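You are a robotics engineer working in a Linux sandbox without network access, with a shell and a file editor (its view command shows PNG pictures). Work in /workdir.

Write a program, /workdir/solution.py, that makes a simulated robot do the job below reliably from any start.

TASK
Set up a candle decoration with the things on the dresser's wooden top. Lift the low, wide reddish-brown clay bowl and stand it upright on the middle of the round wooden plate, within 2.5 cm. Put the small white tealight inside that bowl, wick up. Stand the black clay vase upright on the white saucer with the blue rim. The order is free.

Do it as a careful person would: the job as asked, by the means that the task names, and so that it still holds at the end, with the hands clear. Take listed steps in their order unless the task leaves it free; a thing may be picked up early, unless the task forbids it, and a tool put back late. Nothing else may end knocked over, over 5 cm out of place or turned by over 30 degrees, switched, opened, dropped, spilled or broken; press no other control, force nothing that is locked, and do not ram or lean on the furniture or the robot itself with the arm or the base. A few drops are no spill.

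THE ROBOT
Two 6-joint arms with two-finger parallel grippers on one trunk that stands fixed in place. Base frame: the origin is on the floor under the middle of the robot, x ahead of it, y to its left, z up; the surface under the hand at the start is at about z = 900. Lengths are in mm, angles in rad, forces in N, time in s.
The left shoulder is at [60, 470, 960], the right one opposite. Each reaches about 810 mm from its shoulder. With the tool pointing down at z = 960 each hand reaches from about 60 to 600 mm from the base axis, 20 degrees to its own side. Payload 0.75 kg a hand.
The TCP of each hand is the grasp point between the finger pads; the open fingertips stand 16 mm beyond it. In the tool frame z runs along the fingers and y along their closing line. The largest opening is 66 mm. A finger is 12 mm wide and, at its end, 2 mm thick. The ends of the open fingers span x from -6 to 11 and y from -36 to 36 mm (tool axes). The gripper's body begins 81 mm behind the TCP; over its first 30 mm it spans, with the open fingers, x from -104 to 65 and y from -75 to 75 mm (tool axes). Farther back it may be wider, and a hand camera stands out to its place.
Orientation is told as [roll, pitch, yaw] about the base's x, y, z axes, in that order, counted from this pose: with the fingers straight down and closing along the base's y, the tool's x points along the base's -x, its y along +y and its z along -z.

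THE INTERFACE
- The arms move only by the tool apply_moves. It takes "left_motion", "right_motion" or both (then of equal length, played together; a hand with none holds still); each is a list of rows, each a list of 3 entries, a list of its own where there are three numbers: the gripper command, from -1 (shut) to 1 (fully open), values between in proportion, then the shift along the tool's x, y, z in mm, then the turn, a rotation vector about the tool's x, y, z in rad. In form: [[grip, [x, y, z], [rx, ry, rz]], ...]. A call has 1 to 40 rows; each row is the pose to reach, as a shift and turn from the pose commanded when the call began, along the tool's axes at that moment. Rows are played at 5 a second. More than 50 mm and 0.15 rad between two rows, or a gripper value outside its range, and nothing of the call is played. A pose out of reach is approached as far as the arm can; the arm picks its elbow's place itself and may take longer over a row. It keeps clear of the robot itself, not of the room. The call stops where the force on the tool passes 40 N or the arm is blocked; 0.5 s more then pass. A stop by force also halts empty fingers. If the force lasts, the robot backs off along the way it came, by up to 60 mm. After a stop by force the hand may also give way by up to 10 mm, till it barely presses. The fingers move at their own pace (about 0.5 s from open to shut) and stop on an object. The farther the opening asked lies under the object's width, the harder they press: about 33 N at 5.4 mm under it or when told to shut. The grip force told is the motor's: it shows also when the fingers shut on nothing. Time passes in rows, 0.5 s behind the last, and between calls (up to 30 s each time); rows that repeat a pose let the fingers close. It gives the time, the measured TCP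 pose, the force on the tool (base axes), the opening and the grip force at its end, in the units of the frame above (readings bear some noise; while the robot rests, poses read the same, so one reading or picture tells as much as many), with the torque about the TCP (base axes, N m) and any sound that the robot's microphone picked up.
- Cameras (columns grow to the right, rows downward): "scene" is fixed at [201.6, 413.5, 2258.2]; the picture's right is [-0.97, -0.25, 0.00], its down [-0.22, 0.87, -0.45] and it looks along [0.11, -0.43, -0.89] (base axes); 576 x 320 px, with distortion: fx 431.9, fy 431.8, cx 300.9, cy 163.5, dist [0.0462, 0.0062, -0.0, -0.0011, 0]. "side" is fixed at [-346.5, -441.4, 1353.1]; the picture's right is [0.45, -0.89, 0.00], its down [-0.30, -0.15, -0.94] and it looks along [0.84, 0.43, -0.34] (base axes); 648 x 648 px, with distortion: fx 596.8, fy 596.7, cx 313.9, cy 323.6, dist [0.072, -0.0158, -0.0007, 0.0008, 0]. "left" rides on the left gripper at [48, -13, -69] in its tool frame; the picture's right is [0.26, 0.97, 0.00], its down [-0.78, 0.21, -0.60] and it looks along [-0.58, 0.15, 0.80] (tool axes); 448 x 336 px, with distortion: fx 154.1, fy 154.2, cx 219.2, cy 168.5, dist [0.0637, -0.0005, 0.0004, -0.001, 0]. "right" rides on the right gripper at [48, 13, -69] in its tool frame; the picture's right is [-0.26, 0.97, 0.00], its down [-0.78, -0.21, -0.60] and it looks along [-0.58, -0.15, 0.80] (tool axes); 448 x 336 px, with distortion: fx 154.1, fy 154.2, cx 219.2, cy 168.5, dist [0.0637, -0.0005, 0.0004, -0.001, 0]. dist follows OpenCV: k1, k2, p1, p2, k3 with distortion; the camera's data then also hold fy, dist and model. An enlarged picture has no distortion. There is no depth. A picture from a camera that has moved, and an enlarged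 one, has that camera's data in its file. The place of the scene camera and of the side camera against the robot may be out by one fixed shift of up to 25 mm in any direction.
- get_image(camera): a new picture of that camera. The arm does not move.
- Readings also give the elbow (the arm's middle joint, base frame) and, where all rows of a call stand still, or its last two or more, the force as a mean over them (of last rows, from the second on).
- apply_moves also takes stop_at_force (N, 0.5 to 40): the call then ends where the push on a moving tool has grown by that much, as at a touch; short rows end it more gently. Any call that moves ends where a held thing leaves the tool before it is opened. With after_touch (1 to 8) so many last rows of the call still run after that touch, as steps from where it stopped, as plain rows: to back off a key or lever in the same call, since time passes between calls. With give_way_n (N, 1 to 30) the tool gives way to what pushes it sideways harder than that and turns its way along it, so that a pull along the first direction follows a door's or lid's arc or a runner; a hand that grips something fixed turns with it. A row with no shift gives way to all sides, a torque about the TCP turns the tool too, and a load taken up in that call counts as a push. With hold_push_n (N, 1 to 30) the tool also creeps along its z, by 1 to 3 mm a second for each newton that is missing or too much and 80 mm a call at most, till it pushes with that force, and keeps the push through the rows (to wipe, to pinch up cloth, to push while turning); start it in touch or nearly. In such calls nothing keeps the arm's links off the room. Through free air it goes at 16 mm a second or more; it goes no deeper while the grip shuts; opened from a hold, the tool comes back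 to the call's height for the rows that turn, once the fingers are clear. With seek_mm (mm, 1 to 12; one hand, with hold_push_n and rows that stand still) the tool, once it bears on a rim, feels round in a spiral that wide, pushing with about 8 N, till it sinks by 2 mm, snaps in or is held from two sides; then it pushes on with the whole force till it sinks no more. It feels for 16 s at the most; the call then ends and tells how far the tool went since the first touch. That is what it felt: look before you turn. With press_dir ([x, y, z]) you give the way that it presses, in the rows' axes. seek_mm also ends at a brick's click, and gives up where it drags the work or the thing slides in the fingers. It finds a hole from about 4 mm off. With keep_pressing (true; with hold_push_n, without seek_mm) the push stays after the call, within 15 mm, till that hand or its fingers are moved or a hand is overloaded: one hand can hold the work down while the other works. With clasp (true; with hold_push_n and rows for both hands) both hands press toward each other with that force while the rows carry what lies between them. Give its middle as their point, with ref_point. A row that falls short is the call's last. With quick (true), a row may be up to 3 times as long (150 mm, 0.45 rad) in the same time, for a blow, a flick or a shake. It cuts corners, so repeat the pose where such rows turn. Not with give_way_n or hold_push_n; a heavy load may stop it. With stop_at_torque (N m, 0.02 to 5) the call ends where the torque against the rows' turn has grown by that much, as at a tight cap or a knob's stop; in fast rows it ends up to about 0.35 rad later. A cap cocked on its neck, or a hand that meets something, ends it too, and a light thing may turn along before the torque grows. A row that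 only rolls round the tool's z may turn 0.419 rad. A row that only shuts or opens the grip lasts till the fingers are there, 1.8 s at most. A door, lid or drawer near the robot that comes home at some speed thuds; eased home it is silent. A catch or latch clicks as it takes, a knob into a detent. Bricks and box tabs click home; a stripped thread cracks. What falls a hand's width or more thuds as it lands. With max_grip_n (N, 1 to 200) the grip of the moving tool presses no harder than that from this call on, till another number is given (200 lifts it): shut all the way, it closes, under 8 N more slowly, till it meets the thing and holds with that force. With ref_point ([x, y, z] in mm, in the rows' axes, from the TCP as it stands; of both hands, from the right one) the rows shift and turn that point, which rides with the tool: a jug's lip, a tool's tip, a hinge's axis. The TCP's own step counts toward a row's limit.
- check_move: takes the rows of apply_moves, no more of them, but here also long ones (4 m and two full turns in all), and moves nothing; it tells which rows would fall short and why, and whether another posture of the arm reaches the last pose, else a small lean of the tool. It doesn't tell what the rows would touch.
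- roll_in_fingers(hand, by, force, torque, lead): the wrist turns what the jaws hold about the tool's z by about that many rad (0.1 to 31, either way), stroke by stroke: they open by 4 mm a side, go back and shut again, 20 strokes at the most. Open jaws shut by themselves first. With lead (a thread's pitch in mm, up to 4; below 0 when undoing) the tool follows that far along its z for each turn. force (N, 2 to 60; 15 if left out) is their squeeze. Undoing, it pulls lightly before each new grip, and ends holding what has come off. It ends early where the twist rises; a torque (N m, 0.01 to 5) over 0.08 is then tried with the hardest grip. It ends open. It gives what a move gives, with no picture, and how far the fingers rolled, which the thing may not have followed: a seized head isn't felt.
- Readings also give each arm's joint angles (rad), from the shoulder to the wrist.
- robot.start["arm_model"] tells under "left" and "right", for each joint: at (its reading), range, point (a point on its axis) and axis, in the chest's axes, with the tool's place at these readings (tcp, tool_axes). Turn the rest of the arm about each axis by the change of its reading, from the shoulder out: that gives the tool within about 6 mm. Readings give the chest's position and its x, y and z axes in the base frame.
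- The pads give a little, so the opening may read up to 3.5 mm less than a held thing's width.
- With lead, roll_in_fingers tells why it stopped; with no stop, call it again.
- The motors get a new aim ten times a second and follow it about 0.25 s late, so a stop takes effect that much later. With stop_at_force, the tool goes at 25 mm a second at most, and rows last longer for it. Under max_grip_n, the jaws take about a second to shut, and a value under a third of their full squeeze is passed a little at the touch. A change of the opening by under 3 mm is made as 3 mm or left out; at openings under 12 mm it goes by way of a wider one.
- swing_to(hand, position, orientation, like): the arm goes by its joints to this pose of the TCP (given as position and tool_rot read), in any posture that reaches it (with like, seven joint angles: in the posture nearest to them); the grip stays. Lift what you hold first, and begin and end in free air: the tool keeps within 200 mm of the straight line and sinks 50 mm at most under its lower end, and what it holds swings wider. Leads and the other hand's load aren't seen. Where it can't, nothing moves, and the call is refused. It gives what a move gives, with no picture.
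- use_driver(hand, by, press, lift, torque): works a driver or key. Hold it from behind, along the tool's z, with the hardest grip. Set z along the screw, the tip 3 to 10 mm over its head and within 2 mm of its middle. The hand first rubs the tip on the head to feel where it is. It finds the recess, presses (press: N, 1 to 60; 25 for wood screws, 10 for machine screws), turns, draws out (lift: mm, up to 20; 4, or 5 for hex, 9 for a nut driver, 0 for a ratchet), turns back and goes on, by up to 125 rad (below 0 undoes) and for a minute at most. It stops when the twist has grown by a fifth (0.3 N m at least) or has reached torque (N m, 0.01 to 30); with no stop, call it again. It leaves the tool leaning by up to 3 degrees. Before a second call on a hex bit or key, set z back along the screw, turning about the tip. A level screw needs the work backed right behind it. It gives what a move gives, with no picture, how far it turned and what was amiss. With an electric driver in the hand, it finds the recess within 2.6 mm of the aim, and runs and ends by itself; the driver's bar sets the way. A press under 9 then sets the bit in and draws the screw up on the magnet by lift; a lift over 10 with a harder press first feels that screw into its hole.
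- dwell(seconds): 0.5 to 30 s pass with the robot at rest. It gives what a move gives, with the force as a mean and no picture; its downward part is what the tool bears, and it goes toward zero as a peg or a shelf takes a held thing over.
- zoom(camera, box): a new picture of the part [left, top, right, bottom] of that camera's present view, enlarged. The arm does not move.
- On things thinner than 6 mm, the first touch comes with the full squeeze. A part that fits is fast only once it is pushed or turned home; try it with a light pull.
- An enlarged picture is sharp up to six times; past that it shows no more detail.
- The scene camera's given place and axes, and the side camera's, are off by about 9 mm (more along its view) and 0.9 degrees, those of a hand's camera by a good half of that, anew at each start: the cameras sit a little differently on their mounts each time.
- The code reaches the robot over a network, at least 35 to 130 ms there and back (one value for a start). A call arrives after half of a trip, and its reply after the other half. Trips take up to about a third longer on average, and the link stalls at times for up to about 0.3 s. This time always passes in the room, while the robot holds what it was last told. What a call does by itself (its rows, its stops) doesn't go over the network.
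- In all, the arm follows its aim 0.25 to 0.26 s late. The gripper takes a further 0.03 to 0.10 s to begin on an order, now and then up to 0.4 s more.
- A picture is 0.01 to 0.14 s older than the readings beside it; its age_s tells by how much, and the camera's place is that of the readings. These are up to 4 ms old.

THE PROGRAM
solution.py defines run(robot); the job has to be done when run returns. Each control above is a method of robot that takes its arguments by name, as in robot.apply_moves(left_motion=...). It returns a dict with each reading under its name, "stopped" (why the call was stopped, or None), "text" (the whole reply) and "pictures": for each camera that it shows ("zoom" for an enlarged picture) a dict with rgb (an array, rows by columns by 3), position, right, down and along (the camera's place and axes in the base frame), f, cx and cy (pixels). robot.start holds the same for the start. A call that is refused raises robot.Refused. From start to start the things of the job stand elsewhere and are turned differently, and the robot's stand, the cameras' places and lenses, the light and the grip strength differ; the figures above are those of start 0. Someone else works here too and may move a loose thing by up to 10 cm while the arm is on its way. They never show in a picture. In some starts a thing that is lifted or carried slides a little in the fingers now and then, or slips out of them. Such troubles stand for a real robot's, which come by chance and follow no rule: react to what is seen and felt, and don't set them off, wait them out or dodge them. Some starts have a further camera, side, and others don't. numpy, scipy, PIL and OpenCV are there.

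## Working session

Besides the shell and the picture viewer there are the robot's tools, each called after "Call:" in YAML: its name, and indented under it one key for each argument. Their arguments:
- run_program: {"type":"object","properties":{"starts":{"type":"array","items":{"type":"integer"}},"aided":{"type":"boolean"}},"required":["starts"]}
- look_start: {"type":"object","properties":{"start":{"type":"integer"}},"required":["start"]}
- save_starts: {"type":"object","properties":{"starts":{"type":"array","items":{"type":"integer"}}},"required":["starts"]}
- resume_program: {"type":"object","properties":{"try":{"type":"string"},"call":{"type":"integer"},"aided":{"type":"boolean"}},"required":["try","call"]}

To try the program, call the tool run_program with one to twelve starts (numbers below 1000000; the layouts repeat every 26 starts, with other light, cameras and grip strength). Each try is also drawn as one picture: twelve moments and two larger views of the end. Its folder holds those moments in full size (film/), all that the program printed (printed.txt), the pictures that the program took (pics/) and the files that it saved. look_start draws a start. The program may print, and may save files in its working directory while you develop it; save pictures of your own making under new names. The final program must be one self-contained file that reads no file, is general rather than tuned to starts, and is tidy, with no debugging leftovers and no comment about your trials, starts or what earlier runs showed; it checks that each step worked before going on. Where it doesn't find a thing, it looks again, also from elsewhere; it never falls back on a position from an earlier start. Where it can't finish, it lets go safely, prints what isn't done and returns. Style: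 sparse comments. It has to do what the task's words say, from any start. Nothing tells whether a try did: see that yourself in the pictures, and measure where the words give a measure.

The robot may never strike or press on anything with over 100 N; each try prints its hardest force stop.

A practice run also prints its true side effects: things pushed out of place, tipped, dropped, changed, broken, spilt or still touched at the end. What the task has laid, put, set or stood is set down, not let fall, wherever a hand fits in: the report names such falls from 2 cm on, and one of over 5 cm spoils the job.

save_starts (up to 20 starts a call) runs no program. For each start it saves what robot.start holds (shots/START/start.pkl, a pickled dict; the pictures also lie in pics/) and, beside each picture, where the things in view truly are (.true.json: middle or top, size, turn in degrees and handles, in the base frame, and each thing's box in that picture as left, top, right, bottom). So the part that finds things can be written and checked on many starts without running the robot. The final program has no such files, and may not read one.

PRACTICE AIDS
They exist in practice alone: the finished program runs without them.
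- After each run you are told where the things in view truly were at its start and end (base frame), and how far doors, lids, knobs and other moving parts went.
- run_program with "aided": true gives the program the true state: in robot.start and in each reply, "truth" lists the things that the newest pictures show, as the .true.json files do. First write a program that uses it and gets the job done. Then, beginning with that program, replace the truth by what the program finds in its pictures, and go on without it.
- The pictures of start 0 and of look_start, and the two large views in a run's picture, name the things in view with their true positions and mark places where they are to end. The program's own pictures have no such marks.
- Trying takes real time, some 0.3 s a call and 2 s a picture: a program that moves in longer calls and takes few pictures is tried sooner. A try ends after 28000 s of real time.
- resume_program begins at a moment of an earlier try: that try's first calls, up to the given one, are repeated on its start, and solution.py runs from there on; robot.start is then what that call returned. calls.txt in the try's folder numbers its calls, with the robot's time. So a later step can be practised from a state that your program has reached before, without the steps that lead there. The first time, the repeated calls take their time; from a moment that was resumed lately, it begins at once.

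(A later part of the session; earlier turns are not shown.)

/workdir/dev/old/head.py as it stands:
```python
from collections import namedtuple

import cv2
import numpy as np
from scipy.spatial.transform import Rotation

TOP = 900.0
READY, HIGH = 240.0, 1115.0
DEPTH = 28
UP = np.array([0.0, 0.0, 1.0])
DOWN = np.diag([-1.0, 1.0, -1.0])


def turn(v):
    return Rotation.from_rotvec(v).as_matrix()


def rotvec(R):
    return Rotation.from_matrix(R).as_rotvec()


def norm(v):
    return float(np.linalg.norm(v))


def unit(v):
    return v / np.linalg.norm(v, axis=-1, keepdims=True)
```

View /workdir/view/a.png

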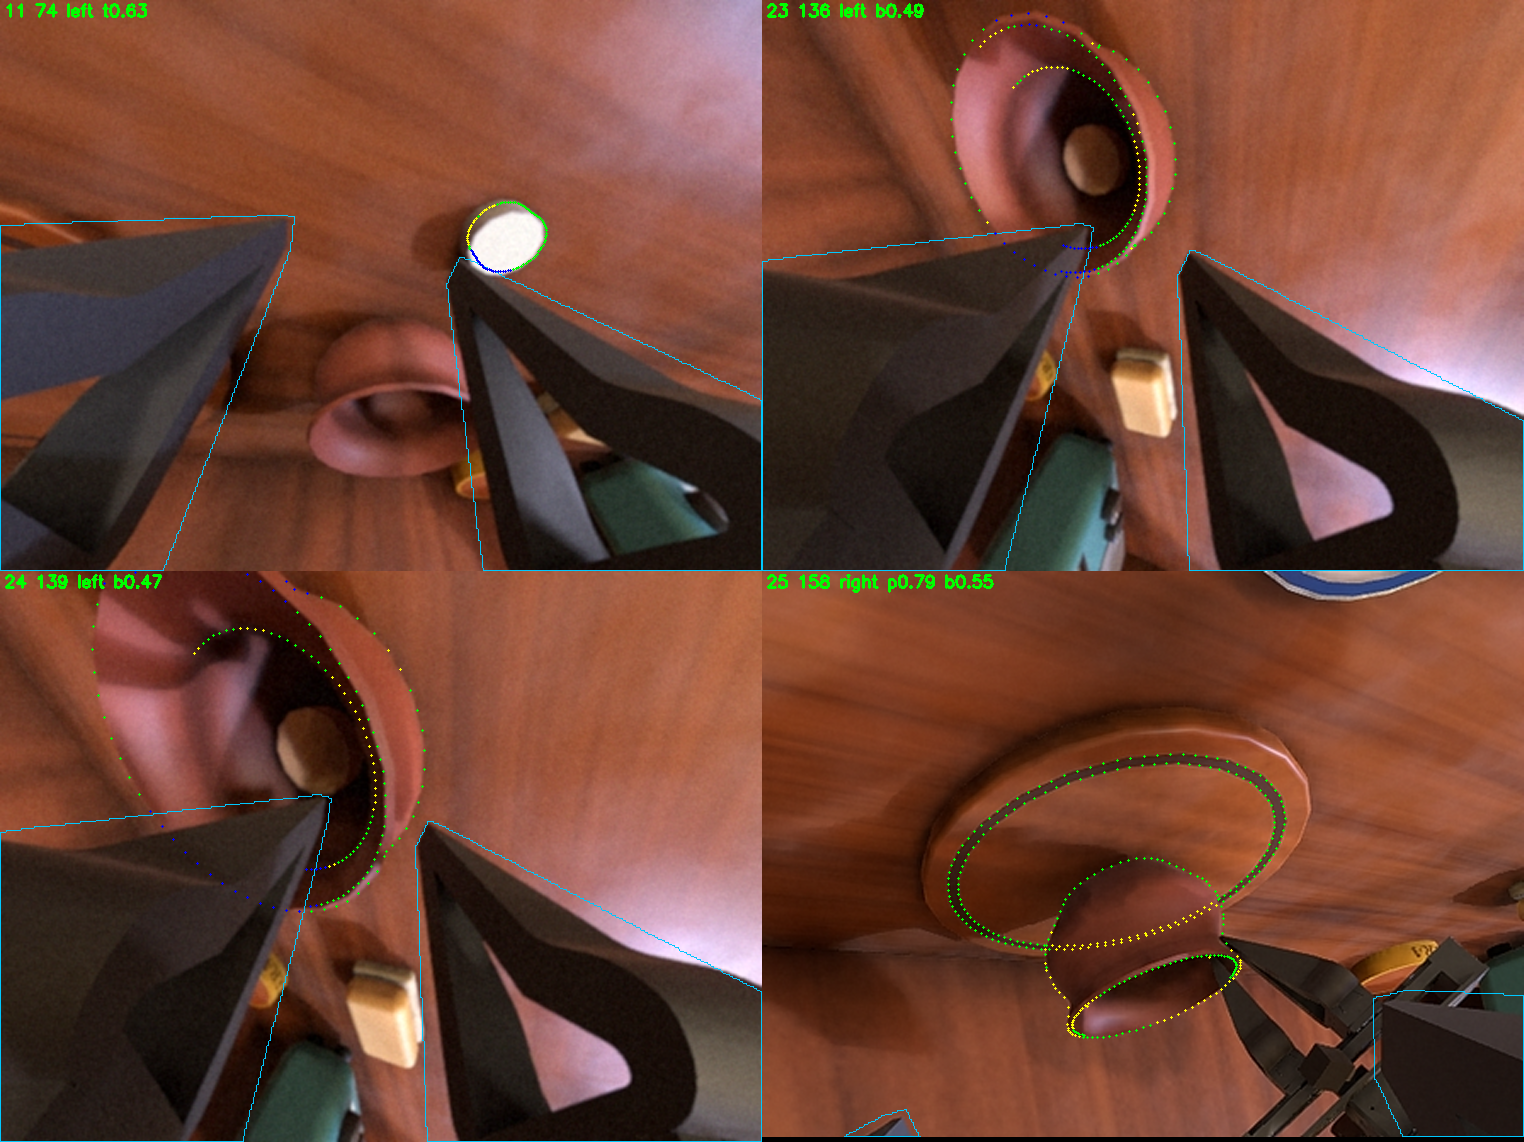

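```bash
cd /workdir && cat dev/head.py dev/vision.py
```

```text
"""Puts the tealight into the clay bowl, the bowl on the wooden plate and the vase on the saucer."""
from collections import Counter, namedtuple

import cv2
import numpy as np
from scipy.spatial.transform import Rotation

TOP = 900.0
UP = np.array([0.0, 0.0, 1.0])
UPRIGHT = np.eye(3)


class Setback(Exception):
    """A step has to be given up and begun anew."""


def turn(v):
    return Rotation.from_rotvec(v).as_matrix()


def rotvec(R):
    return Rotation.from_matrix(R).as_rotvec()


def norm(v):
    return float(np.linalg.norm(v))


def unit(v):
    return v / np.linalg.norm(v, axis=-1, keepdims=True)


def apart(p, q):
    return norm((p - q)[:2])


def cuboid(p, half, height):
    return p + np.mgrid[-1:2:2, -1:2:2, 0:2].reshape(3, -1).T * [half, half, height]

class Shape:
    """A round thing: its (radius, height) profile, the colour steps at its outline and rings, its body colour.

    A colour step weighs the logarithms of red, green and blue so that inside less outside is 1 or more."""

    def __init__(self, profile, outline, rings, body):
        self.profile = np.array(profile, float)
        self.radius, self.height = self.profile.max(0)
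        self.outline, self.rings, self.body = outline, rings, body

    def silhouette(self, eye, count):
        r, z = np.r_[[[0, 0]], self.profile, [[0, self.height]]].T
        lean = np.diff(r) / np.maximum(np.diff(z), 1e-6)
        graze = np.arccos(np.clip((r[:-1] + lean * (eye[2] - z[:-1])) / (norm(eye[:2]) + 1e-6), -1, 1))
        path = np.c_[np.repeat(r, 2)[1:-1], np.repeat(z, 2)[1:-1], np.repeat(graze, 2)]
        d = np.diff(path, axis=0)
        grazed = (path[1:, 2] % np.pi > 0) | (d[:, 2] != 0)
        lengths = (np.hypot(d[:, 0], d[:, 1]) + path[1:, 0] * abs(d[:, 2])) * grazed
        ends = np.cumsum(lengths)
        s = (np.arange(count // 2) + 0.5) * ends[-1] / (count // 2)
        i = np.searchsorted(ends, s)
        u = 1 - (ends[i] - s) / lengths[i]
        r, z, a = np.tile((path[i] + (u[:, None] + [[[0]], [[1e-3]]]) * d[i]).transpose(2, 0, 1), 2)
        a = np.arctan2(eye[1], eye[0]) + a * np.repeat([1, -1], len(s))
        X, ahead = np.stack([r * np.cos(a), r * np.sin(a), z], -1)
        T, ray = unit(ahead - X), unit(X - eye)
        N = unit(np.cross(ray, T))
        N *= np.sign(np.sum(N * (X - self.height / 2 * UP), 1))[:, None]
        Q = X[:, None] + ray[:, None] * np.arange(-150, 150, 3.0)[:, None]
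        wall = np.interp(Q[..., 2], *self.profile.T[::-1], left=0, right=0)
        free = (np.hypot(Q[..., 0], Q[..., 1]) > wall - 0.5).all(1)
        return X[free], T[free], N[free]

    def edges(self, eye, count=100):
        """Edge points as seen from eye, with their tangents, outward directions and colour steps."""
        parts = [(*self.silhouette(eye, count), self.outline)] if self.outline else []
        a = np.linspace(0, 2 * np.pi, count, endpoint=False)
        out = np.c_[np.cos(a), np.sin(a), 0 * a]
        for r, z, step in self.rings:
            X = r * out + z * UP
            at_top = X + (eye - X) * (self.height - z) / max(eye[2] - z, 1)
            free = np.hypot(*at_top.T[:2]) < self.profile[-1, 0] - 2
            if self.outline:
                free &= np.sum(out * unit(eye - X), 1) > -0.45
            parts.append((X[free], np.cross(UP, out[free]), out[free], step))
        return [np.concatenate([np.broadcast_to(part[k], part[0].shape) for part in parts]) for k in range(4)]


def white(r, g, b):
    return (b > 0.6) & (b - r > 0.4)


def black(r, g, b):
    return (g < 0.55) & (b - r > 0.4) & (b - r < 1.45)


def clay(r, g, b):
    return (r - g > -0.25) & (0.65 * r - 1.65 * g + b > 0.05)


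SHAPES = {
    "tealight": Shape([(19, 0), (19, 16)], (-0.4, 0, 1.3), [], white),
    "saucer": Shape([(40, 0), (62, 16)], (-1.2, 0, 1.8), [], white),
    "plate": Shape([(114, 0), (114, 16)], None, [(94.7, 16, (5, 0, 0)), (100.5, 16, (-5, 0, 0))], None),
    "bowl": Shape([(34, 0), (50.5, 20.7), (53, 28.3), (51.9, 38.2), (46.5, 50.3), (52.2, 66.5)], (5, -13, 8),
                  [(41, 51, (-1, -1.5, 0)), (49.5, 66.5, (-2, -3, 0))], clay),
    "vase": Shape([(27, 0), (45.5, 78), (25.3, 148), (31, 186)], (-2.5, 0, 1.5), [], black),
}
SHADED_TEALIGHT = Shape(SHAPES["tealight"].profile, (-2, 7, -4), [], None)


class Sighting:
    """A thing's foot and axes, how much of its edge lies in the picture, and how much of that fits."""

    def __init__(self, place, axes=UPRIGHT, shown=1.0, fitting=1.0):
        self.place, self.axes, self.shown, self.fitting = place, axes, shown, fitting
        self.score = fitting * shown / (0.6 * shown + 0.4)
        self.lean = norm(axes[:2, 2])


class View:
    """One picture with its camera. Its colours are logarithms, counted from those of the wood."""

    def __init__(self, picture):
        self.eye = np.array(picture["position"], float)
        self.axes = np.array([picture[k] for k in ("right", "down", "along")], float).T
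        self.f = np.array([picture["f"], picture.get("fy", picture["f"])])
        self.centre = np.array([picture["cx"], picture["cy"]])
        self.dist = picture.get("dist", [0] * 5)
        logs = np.log(cv2.GaussianBlur(np.float32(picture["rgb"]), (0, 0), 0.7) + 10)
        wood = (logs[..., 0] - logs[..., 1] > 0.3) & (logs[..., 1] - logs[..., 2] > 0.15)
        self.size = np.array(logs.shape[1::-1])
        self.logs = logs - np.median(logs[wood] if wood.any() else logs[0], 0)

    def project(self, X):
        c = (X - self.eye) @ self.axes
        depth = np.maximum(c[..., 2], 0.2 * np.hypot(c[..., 0], c[..., 1]) + 1e-6)
        x, y = c[..., 0] / depth, c[..., 1] / depth
        k1, k2, p1, p2, _ = self.dist
        r2 = np.minimum(x * x + y * y, 3.5)
        gain = 1 + r2 * (k1 + k2 * r2) + 2 * (p1 * y + p2 * x)
        return np.stack([x * gain + p2 * r2, y * gain + p1 * r2], -1) * self.f + self.centre

    def hide(self, X):
        cv2.fillConvexPoly(self.logs, cv2.convexHull(np.int32(np.round(self.project(X)))), (np.nan,) * 3)

    def hide_thing(self, shape, seen):
        X, _, N = shape.silhouette((self.eye - seen.place) @ seen.axes, 60)
        self.hide(seen.place + (X + N) @ seen.axes.T)

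    def sample(self, X):
        return cv2.remap(self.logs, np.float32(self.project(X)), None, cv2.INTER_LINEAR, borderValue=(np.nan,) * 3)

    def box(self, X):
        """The part of the picture to enlarge so as to show the points X."""
        uv = np.clip(self.project(X), 0, self.size)
        half = self.size * np.clip((np.ptp(uv, axis=0) / self.size).max(), 0.2, 1) / 2
        middle = np.clip((uv.min(0) + uv.max(0)) / 2, half, self.size - half)
        return [int(round(v)) for v in np.r_[middle - half, middle + half]]

    def pixel(self, p):
        return norm(p - self.eye) / self.f[0]

    def search(self, shape, near, span):
        """The likeliest few places for the foot of shape, up to span from near along each axis."""
        grid = [step * np.arange(-(half // step), half // step + 1) for half, step in zip(span, (4, 4, 12))]
        places = near + np.reshape(np.meshgrid(*grid), (3, -1)).T
        eyes = self.eye - places
        away, bearing = np.hypot(*eyes.T[:2]), np.arctan2(eyes[:, 1], eyes[:, 0])
        group = np.round(np.arctan2(eyes[:, 2], away) / 0.06)
        scores = np.zeros(len(places))
        for g in np.unique(group):
            k = np.flatnonzero(group == g)
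            X, _, N, W = shape.edges(np.array([away[k].mean(), 0, eyes[k, 2].mean()]), 28)
            reach = max(3.2, self.pixel(places[k[0]]))
            for part in np.array_split(k, len(k) // 2000 + 1):
                spin = turn(np.outer(-bearing[part], UP))
                inside, outside = (self.sample(places[part, None] + (X + s * N) @ spin) for s in (-reach, reach))
                gain = np.clip(np.einsum("ijk,jk->ij", inside - outside, W), -1, 1)
                scores[part] = np.nansum(gain, 1) / (0.6 * np.isfinite(gain).sum(1) + 0.4 * len(X))
        best = []
        for _ in range(4):
            best.append(places[scores.argmax()])
            scores[np.hypot(*(places - best[-1]).T[:2]) < 25] = -1
        return best

    def align(self, edges, place, axes, slack, reach):
        """Shifts and turns a model, each way by about its slack at most, till its edges lie on the picture's."""
        pixel, change, prior = self.pixel(place), np.zeros(6), np.diag(4 / np.square(slack))
        pace = 0.3 * max(pixel, 0.8)
        kernel = np.clip(np.arange(6, -7, -1) / 3, -1, 1) / 5
        for width in reach * np.array([1, 0.7, 0.5, 0.35, 0.25, 0.25]) + pixel:
            p, R = place + change[:3], turn(change[3:]) @ axes
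            *model, W = edges((self.eye - p) @ R)
            X, T, N = (A @ R.T for A in model)
            s = pace * np.arange(-6 - width // pace, 7 + width // pace)
            across = (p + X)[:, None] + s[:, None] * N[:, None]
            line = np.einsum("ijk,ik->ij", sum(self.sample(across + t * pace * T[:, None]) for t in (-4, 0, 4)) / 3, W)
            step = np.lib.stride_tricks.sliding_window_view(line, len(kernel), 1) @ kernel
            shown = np.isfinite(step).all(1)
            step, s = np.nan_to_num(step), s[6:-6]
            strength = step.max(1) * shown
            peak = np.maximum(step - 0.7 * strength[:, None], 0) * (abs(s - s[step.argmax(1), None]) < 6 * pace)
            offset = peak @ s / (peak.sum(1) + 1e-9)
            trust = np.clip((strength - 0.3) / 0.4, 0, 1)
            m = unit(np.cross(p + X + offset[:, None] * N - self.eye, T))
            J, miss = np.c_[m, np.cross(X, m)], offset * np.sum(m * N, 1)
            sigma, move = max(width / 4, 0.5), np.zeros(6)
            for _ in range(5):
                w = trust / (sigma ** 2 + (miss - J @ move) ** 2 / 2)
                move = np.linalg.solve(J.T @ (w[:, None] * J) + prior, J.T @ (w * miss) - prior @ change)
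            change += move
        fits = trust * (abs(miss - J @ move) < 1.2 + 0.4 * pixel)
        self.debug = p + X, fits, shown
        return Sighting(place + change[:3], turn(change[3:]) @ axes, shown.mean(), fits.sum() / max(shown.sum(), 1))

    def fit(self, shape, place, axes=UPRIGHT, rise=25.0, lean=0.1):
        seen = self.align(shape.edges, place, axes, [30, 30, rise, lean, lean, 1e-4], min(9.0, shape.radius / 3))
        if shape.body:
            middle = shape.height / 2 * UP
            X = shape.silhouette((self.eye - seen.place) @ seen.axes, 60)[0] - middle
            colours = self.sample(seen.place + (middle + np.multiply.outer([0.3, 0.55, 0.8], X)) @ seen.axes.T)
            seen.score *= shape.body(*colours.T).sum() / max(np.isfinite(colours[..., 0]).sum(), 1)
        seen.debug = self.debug
        return seen

    def find(self, shape, near, span, axes=UPRIGHT, **slack):
        fits = [self.fit(shape, p, axes, **slack) for p in [near] + self.search(shape, near, span)]
        return max(fits, key=lambda seen: seen.score)


def finger(sign, gap):
    """Corners of one finger's cross-sections, along the tool's axes from the place between the tips."""
    sections = [(0, -4.8, 4.8, 0.2, 2), (-46, -21.7, 14.2, 4.7, 21.3), (-62, -29.5, 20.5, 6, 27), (-80, -29.5, 20.5, 0, 30)]
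    return np.array([[(x, sign * (gap / 2 + y), z) for x, y in ((x0, y0), (x1, y0), (x1, y1), (x0, y1))]
                     for z, x0, x1, y0, y1 in sections])


def finger_edges(eye, gap):
    parts = []
    for sign in (-1, 1):
        tip, root = finger(sign, gap)[:2]
        for a, b in [*zip(tip, 0.2 * tip + 0.8 * root), *zip(tip, np.roll(tip, 1, 0))]:
            n = unit(np.cross(a - eye, b - a))
            sides = (np.r_[tip, root] - a) @ n
            if sides.min() > -0.05 or sides.max() < 0.05:
                for u in np.arange(0.7, norm(b - a), 1.8):
                    parts.append((a + u * unit(b - a), unit(b - a), -n * np.sign(sides.sum()), (-2.5, 0, 2)))
    return np.array(parts, float).transpose(1, 0, 2)


def find_fingers(view, pos, rot, gap):
    """Where the picture shows the fingertips, near the pose that the arm reads."""
    X, _, N, W = finger_edges((view.eye - pos) @ rot, gap)
    shifts = np.mgrid[-14:15:2, -14:15:2, -14:15:2].reshape(3, -1).T
    inside, outside = (view.sample(pos + (shifts[:, None] + X + s * N) @ rot.T) for s in (-1.2, 1.2))
    scores = np.clip(np.nan_to_num((inside - outside) @ W[0]), -1, 1).mean(1) - 2e-4 * (shifts ** 2).sum(1)
    start = pos + rot @ shifts[scores.argmax()]
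    return view.align(lambda eye: finger_edges(eye, gap), start, rot, [8, 8, 8, 1e-3, 1e-3, 1e-3], 2.0)
```

```bash
cd /workdir && cat dev/motion.py
```

```text
class Arm:
    """One arm. Its poses are the place between the fingertips, a tilt away from the shoulder, and a roll.

    The motors' readings are off by a skew of the tool and by a height, which the camera's sightings make good."""

    DOWN = np.diag([-1.0, 1.0, -1.0])
    TIPS = np.array([3.5, 0.0, 16.0])
    STRETCH, WIDE, READY, HIGH = 596.0, 66.0, 220.0, TOP + 225

    def __init__(self, robot, side):
        self.robot, self.side = robot, side
        self.outward = 1 if side == "left" else -1
        model = robot.start["arm_model"][side]
        chain = np.array([model["point"][i] for i in (1, 3, 5)] + [model["tcp"]])
        self.shoulder = chain[0] + robot.start["chest position"]
        self.upper, self.fore, hand = np.linalg.norm(np.diff(chain, axis=0), axis=1)
        self.hand = self.TIPS + hand * UP
        self.skew, self.raised = UPRIGHT, 0.0
        self.learnt = np.zeros((3, 6))
        self.grip, self.load, self.parked = 1.0, None, False
        self.read(robot.start)
        self.start_from(self.tips, self.rot)
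        self.view = View(robot.start["pictures"][side])
        self.mount = (self.view.eye - self.tips) @ self.rot, self.rot.T @ self.view.axes
        self.mount_score = 0.0

    def read(self, reply):
        self.reply = reply
        rot = Rotation.from_euler("xyz", reply[f"{self.side}_tool_rot"]).as_matrix() @ self.DOWN
        self.tips = reply[f"{self.side}_position"] + rot @ self.TIPS + self.raised * UP
        self.rot = rot @ self.skew
        self.gap = float(reply[f"{self.side}_finger_gap"])

    def start_from(self, p, R):
        self.q = self.joints(p, R)
        self.commanded = self.pose(self.q)
        self.aim, self.tilt = p, float(np.arcsin(R[:, 2] @ self.heading(p)))
        M = self.frame(p, self.tilt, 0).T @ R
        self.roll = float(np.arctan2(M[1, 0], M[0, 0]))

    def level(self, seen, height):
        """Corrects the readings so that what was seen stands upright at this height. Gives its place then."""
        place = self.tips + (seen.place - self.tips) @ seen.axes
        self.skew = self.skew @ self.rot.T @ seen.axes.T @ self.rot
        self.raised += height - place[2]
        self.aim = self.aim + (height - place[2]) * UP
        self.read(self.reply)
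        return np.r_[place[:2], height]

    def held(self):
        return Sighting(self.tips + self.rot @ self.load.foot, self.rot @ self.load.axes)

    def distance(self, p):
        return apart(p, self.shoulder)

    def heading(self, p):
        return unit((p[:3] - self.shoulder) * [1, 1, 0])

    def toward(self, p, distance, z):
        return np.r_[(self.shoulder + distance * self.heading(p))[:2], z]

    def frame(self, p, tilt, roll):
        h = self.heading(p)
        angles = np.broadcast_arrays(np.arctan2(h[1], h[0]), np.pi - tilt, roll)
        return Rotation.from_euler("ZYZ", np.stack(angles, -1)).as_matrix()

    def wrist(self, p, R):
        return p - self.raised * UP - R @ self.skew.T @ self.hand - self.shoulder

    def least_tilt(self, p, tilt, roll):
        tilts = np.arange(tilt, max(tilt, 1.0) + 0.004, 0.004)
        stretch = np.linalg.norm(self.wrist(p, self.frame(p, tilts, roll)), axis=1)
        return tilts[np.maximum(stretch, self.STRETCH).argmin()]

    def attitude(self, p, tilt, roll):
        return self.frame(p, self.least_tilt(p, tilt, roll), roll)

    def joints(self, p, R):
        w, a, b = self.wrist(p, R), self.upper, self.fore
        elbow = np.arccos(np.clip((w @ w - a * a - b * b) / (2 * a * b), -1, 0.99))
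        lift = np.arctan2(norm(w[:2]), w[2]) - np.arctan2(b * np.sin(elbow), a + b * np.cos(elbow))
        waist = np.arctan2(w[1], w[0])
        wrist = Rotation.from_euler("ZY", [waist, lift + elbow]).as_matrix().T @ R @ self.skew.T
        return np.r_[waist, lift, elbow, Rotation.from_matrix(wrist).as_euler("ZYZ")]

    def pose(self, q):
        """The TCP's pose as the motors reckon it."""
        upper, fore = Rotation.from_euler("ZY", [[q[0], q[1]], [q[0], q[1] + q[2]]]).as_matrix()
        R = fore @ Rotation.from_euler("ZYZ", q[3:]).as_matrix()
        return self.shoulder + self.upper * upper[:, 2] + self.fore * fore[:, 2] + R @ (self.hand - self.TIPS), R

    def lead(self, p, way):
        """How far each joint's command must lie ahead of it to overcome friction, by the way (-1, 0, 1) it turns."""
        rising = -max(0.012, 0.135e-3 * (self.distance(p) - 180))
        back = self.learnt[0] + [-0.001, rising, -0.018, 0, 0, 0]
        ahead = self.learnt[2] + [0.001, 0, 0.003, 0, 0, 0]
        return (back + ahead + way * (ahead - back)) / 2

    def play(self, rows):
        """Plays rows of (grip, joint commands)."""
        poses, grips = [self.commanded], []
        for grip, q in rows:
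            (p0, R0), (p, R) = poses[-1], self.pose(q)
            spin = rotvec(R0.T @ R)
            n = int(max(norm(p - p0) / 48, norm(spin) / 0.145)) + 1
            poses += [(p0 + (p - p0) * k / n, R0 @ turn(spin * k / n)) for k in range(1, n + 1)]
            grips += [float(grip)] * n
        self.parked = False
        for i in range(0, len(grips), 40):
            (p0, R0), *part = poses[i:i + 41]
            motion = [[g, ((p - p0) @ R0).tolist(), rotvec(R0.T @ R).tolist()] for g, (p, R) in zip(grips[i:], part)]
            self.read(self.robot.apply_moves(**{f"{self.side}_motion": motion}))
            if self.reply["stopped"] or "short" in self.reply["text"]:
                self.start_from(self.tips, self.rot)
                raise Setback(f"the {self.side} arm was stopped: {self.reply['stopped'] or 'out of reach'}")
            self.commanded = part[-1]

    def go(self, p, tilt=None, roll=None, pace=32.0, free=True):
        """Moves in a straight line, at pace mm a row at most. After a free move, what it misses is learnt."""
        a = np.r_[self.aim, self.tilt, self.roll]
        b = np.r_[p, self.tilt if tilt is None else tilt, self.roll if roll is None else roll]
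        swing = norm([norm(self.heading(a) - self.heading(b)), *(b - a)[3:]])
        n = int(1.4 * max(norm((b - a)[:3]), swing / 0.004) / pace) + 1
        shares = np.sin(np.pi / 2 * np.arange(n + 1) / n) ** 2
        path = a + np.outer(shares, b - a)
        qs = np.array([self.joints(s[:3], self.attitude(s[:3], *s[3:])) for s in path])
        qs += np.outer(1 - shares, self.q - qs[0])
        last, way, rows = self.q, np.zeros(6), []
        for s, q in zip(path[1:], qs[1:]):
            turning = abs(q - last) > 0.0015
            way, last = np.where(turning, np.sign(q - last), way), np.where(turning, q, last)
            rows.append((self.grip, q + self.lead(s[:3], way)))
        self.aim, self.tilt, self.roll = b[:3], b[3], b[4]
        self.play(rows)
        J = np.array([self.pose(q + 1e-4 * e)[0] - self.pose(q)[0] for e in np.eye(6)[:3]]).T / 1e-4
        missed = np.r_[np.linalg.solve(J.T @ J + 100 * np.eye(3), J.T @ (self.aim - self.tips)), 0, 0, 0]
        self.q = q - missed
        if free:
            self.learnt[np.int32(way) + 1, range(6)] += 0.8 * missed
            self.learnt = np.clip(self.learnt, -0.03, 0.03)

    def reach(self, p, tilt=None, roll=None, pace=20.0, within=2.0):
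        for _ in range(3):
            self.go(p, tilt, roll, pace)
            if norm(self.aim - self.tips) < within:
                break

    def fingers(self, gap, rows=2):
        before, self.grip = 2 * self.gap / self.WIDE - 1, float(np.clip(2 * gap / self.WIDE - 1, -1, 1))
        q = self.q + self.lead(self.tips, 0)
        self.play([(np.clip(g, -1, 1), q) for g in np.r_[np.linspace(before, self.grip, rows + 1)[1:], self.grip]])

    def back_off(self, by):
        self.go(self.tips - by * self.rot[:, 2], pace=14)

    def draw_back(self):
        if self.distance(self.aim) > self.READY + 1 or self.aim[2] < self.HIGH - 1:
            self.go(self.toward(self.aim, min(self.READY, self.distance(self.aim)), self.HIGH))

    def come_to(self, p, tilt, roll):
        """Goes to a pose by way of the free air in front of the dresser."""
        self.draw_back()
        self.go(self.toward(p, min(self.READY, self.distance(p)), self.HIGH), tilt, roll)
        self.go(p)

    def park(self):
        if self.parked:
            return
        self.draw_back()
        self.skew, self.raised = UPRIGHT, 0.0
        p = np.r_[self.shoulder[:2] + [130, 0], self.HIGH]
        self.go(p, 0, 0)
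        tcp = p - self.DOWN @ self.TIPS
        self.read(self.robot.swing_to(hand=self.side, position=tcp.tolist(), orientation=[0, 0, 0]))
        self.start_from(p, self.DOWN)
        if self.grip < 1:
            self.fingers(self.WIDE)
        self.parked = True

    def place_camera(self, view):
        view.eye, view.axes = self.tips + self.rot @ self.mount[0], self.rot @ self.mount[1]
        return view

    def look(self, around=None):
        """A picture of the hand's camera, enlarged to the points around, with the fingers blanked out."""
        if around is None:
            picture = self.robot.get_image(camera=self.side)["pictures"][self.side]
        else:
            picture = self.robot.zoom(camera=self.side, box=self.place_camera(self.view).box(around))["pictures"]["zoom"]
        view = self.place_camera(View(picture))
        if around is None and self.gap > 55 and self.mount_score < 0.9:
            self.calibrate(view)
        for sign in (-1, 1):
            corners = finger(sign, self.gap)
            corners += np.sign(corners - corners.mean(1, keepdims=True)) + 0.5 * UP
            view.hide(self.tips + corners.reshape(-1, 3) @ self.rot.T)
        return view

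    def calibrate(self, view):
        """Takes the camera's place on the hand from where it sees the fingers."""
        seen = find_fingers(view, self.tips, self.rot, self.gap)
        if seen.score > max(self.mount_score + 0.02, 0.6):
            self.mount = (view.eye - seen.place) @ self.rot, self.mount[1]
            self.mount_score = seen.score
            self.place_camera(view)

    def body(self, p, tilt, roll, gap):
        """Points on the fingers, the gripper, its cameras and the forearm at a pose."""
        R = self.attitude(p, tilt, roll)
        fingers = np.r_[finger(1, gap), finger(-1, gap)]
        blocks = [np.mgrid[-33:28:30, -80:81:20, -127:-96:30], np.mgrid[-108:63:13, -25:26:25, -127:-96:30],
                  np.mgrid[42:63:20, -25:26:25, -96:-75:20], np.mgrid[-38:33:35, -35:36:35, -215:-135:25]]
        points = np.concatenate([fingers.reshape(-1, 3), (fingers[0::4] + fingers[1::4]).reshape(-1, 3) / 2]
                                + [block.reshape(3, -1).T for block in blocks])
        q = self.joints(p, R)
        fore = turn(q[0] * UP) @ [np.sin(q[1] + q[2]), 0, np.cos(q[1] + q[2])]
        return np.r_[p + points @ R.T, p - R @ self.hand - np.outer(range(0, 300, 25), fore) - 35 * UP]
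```

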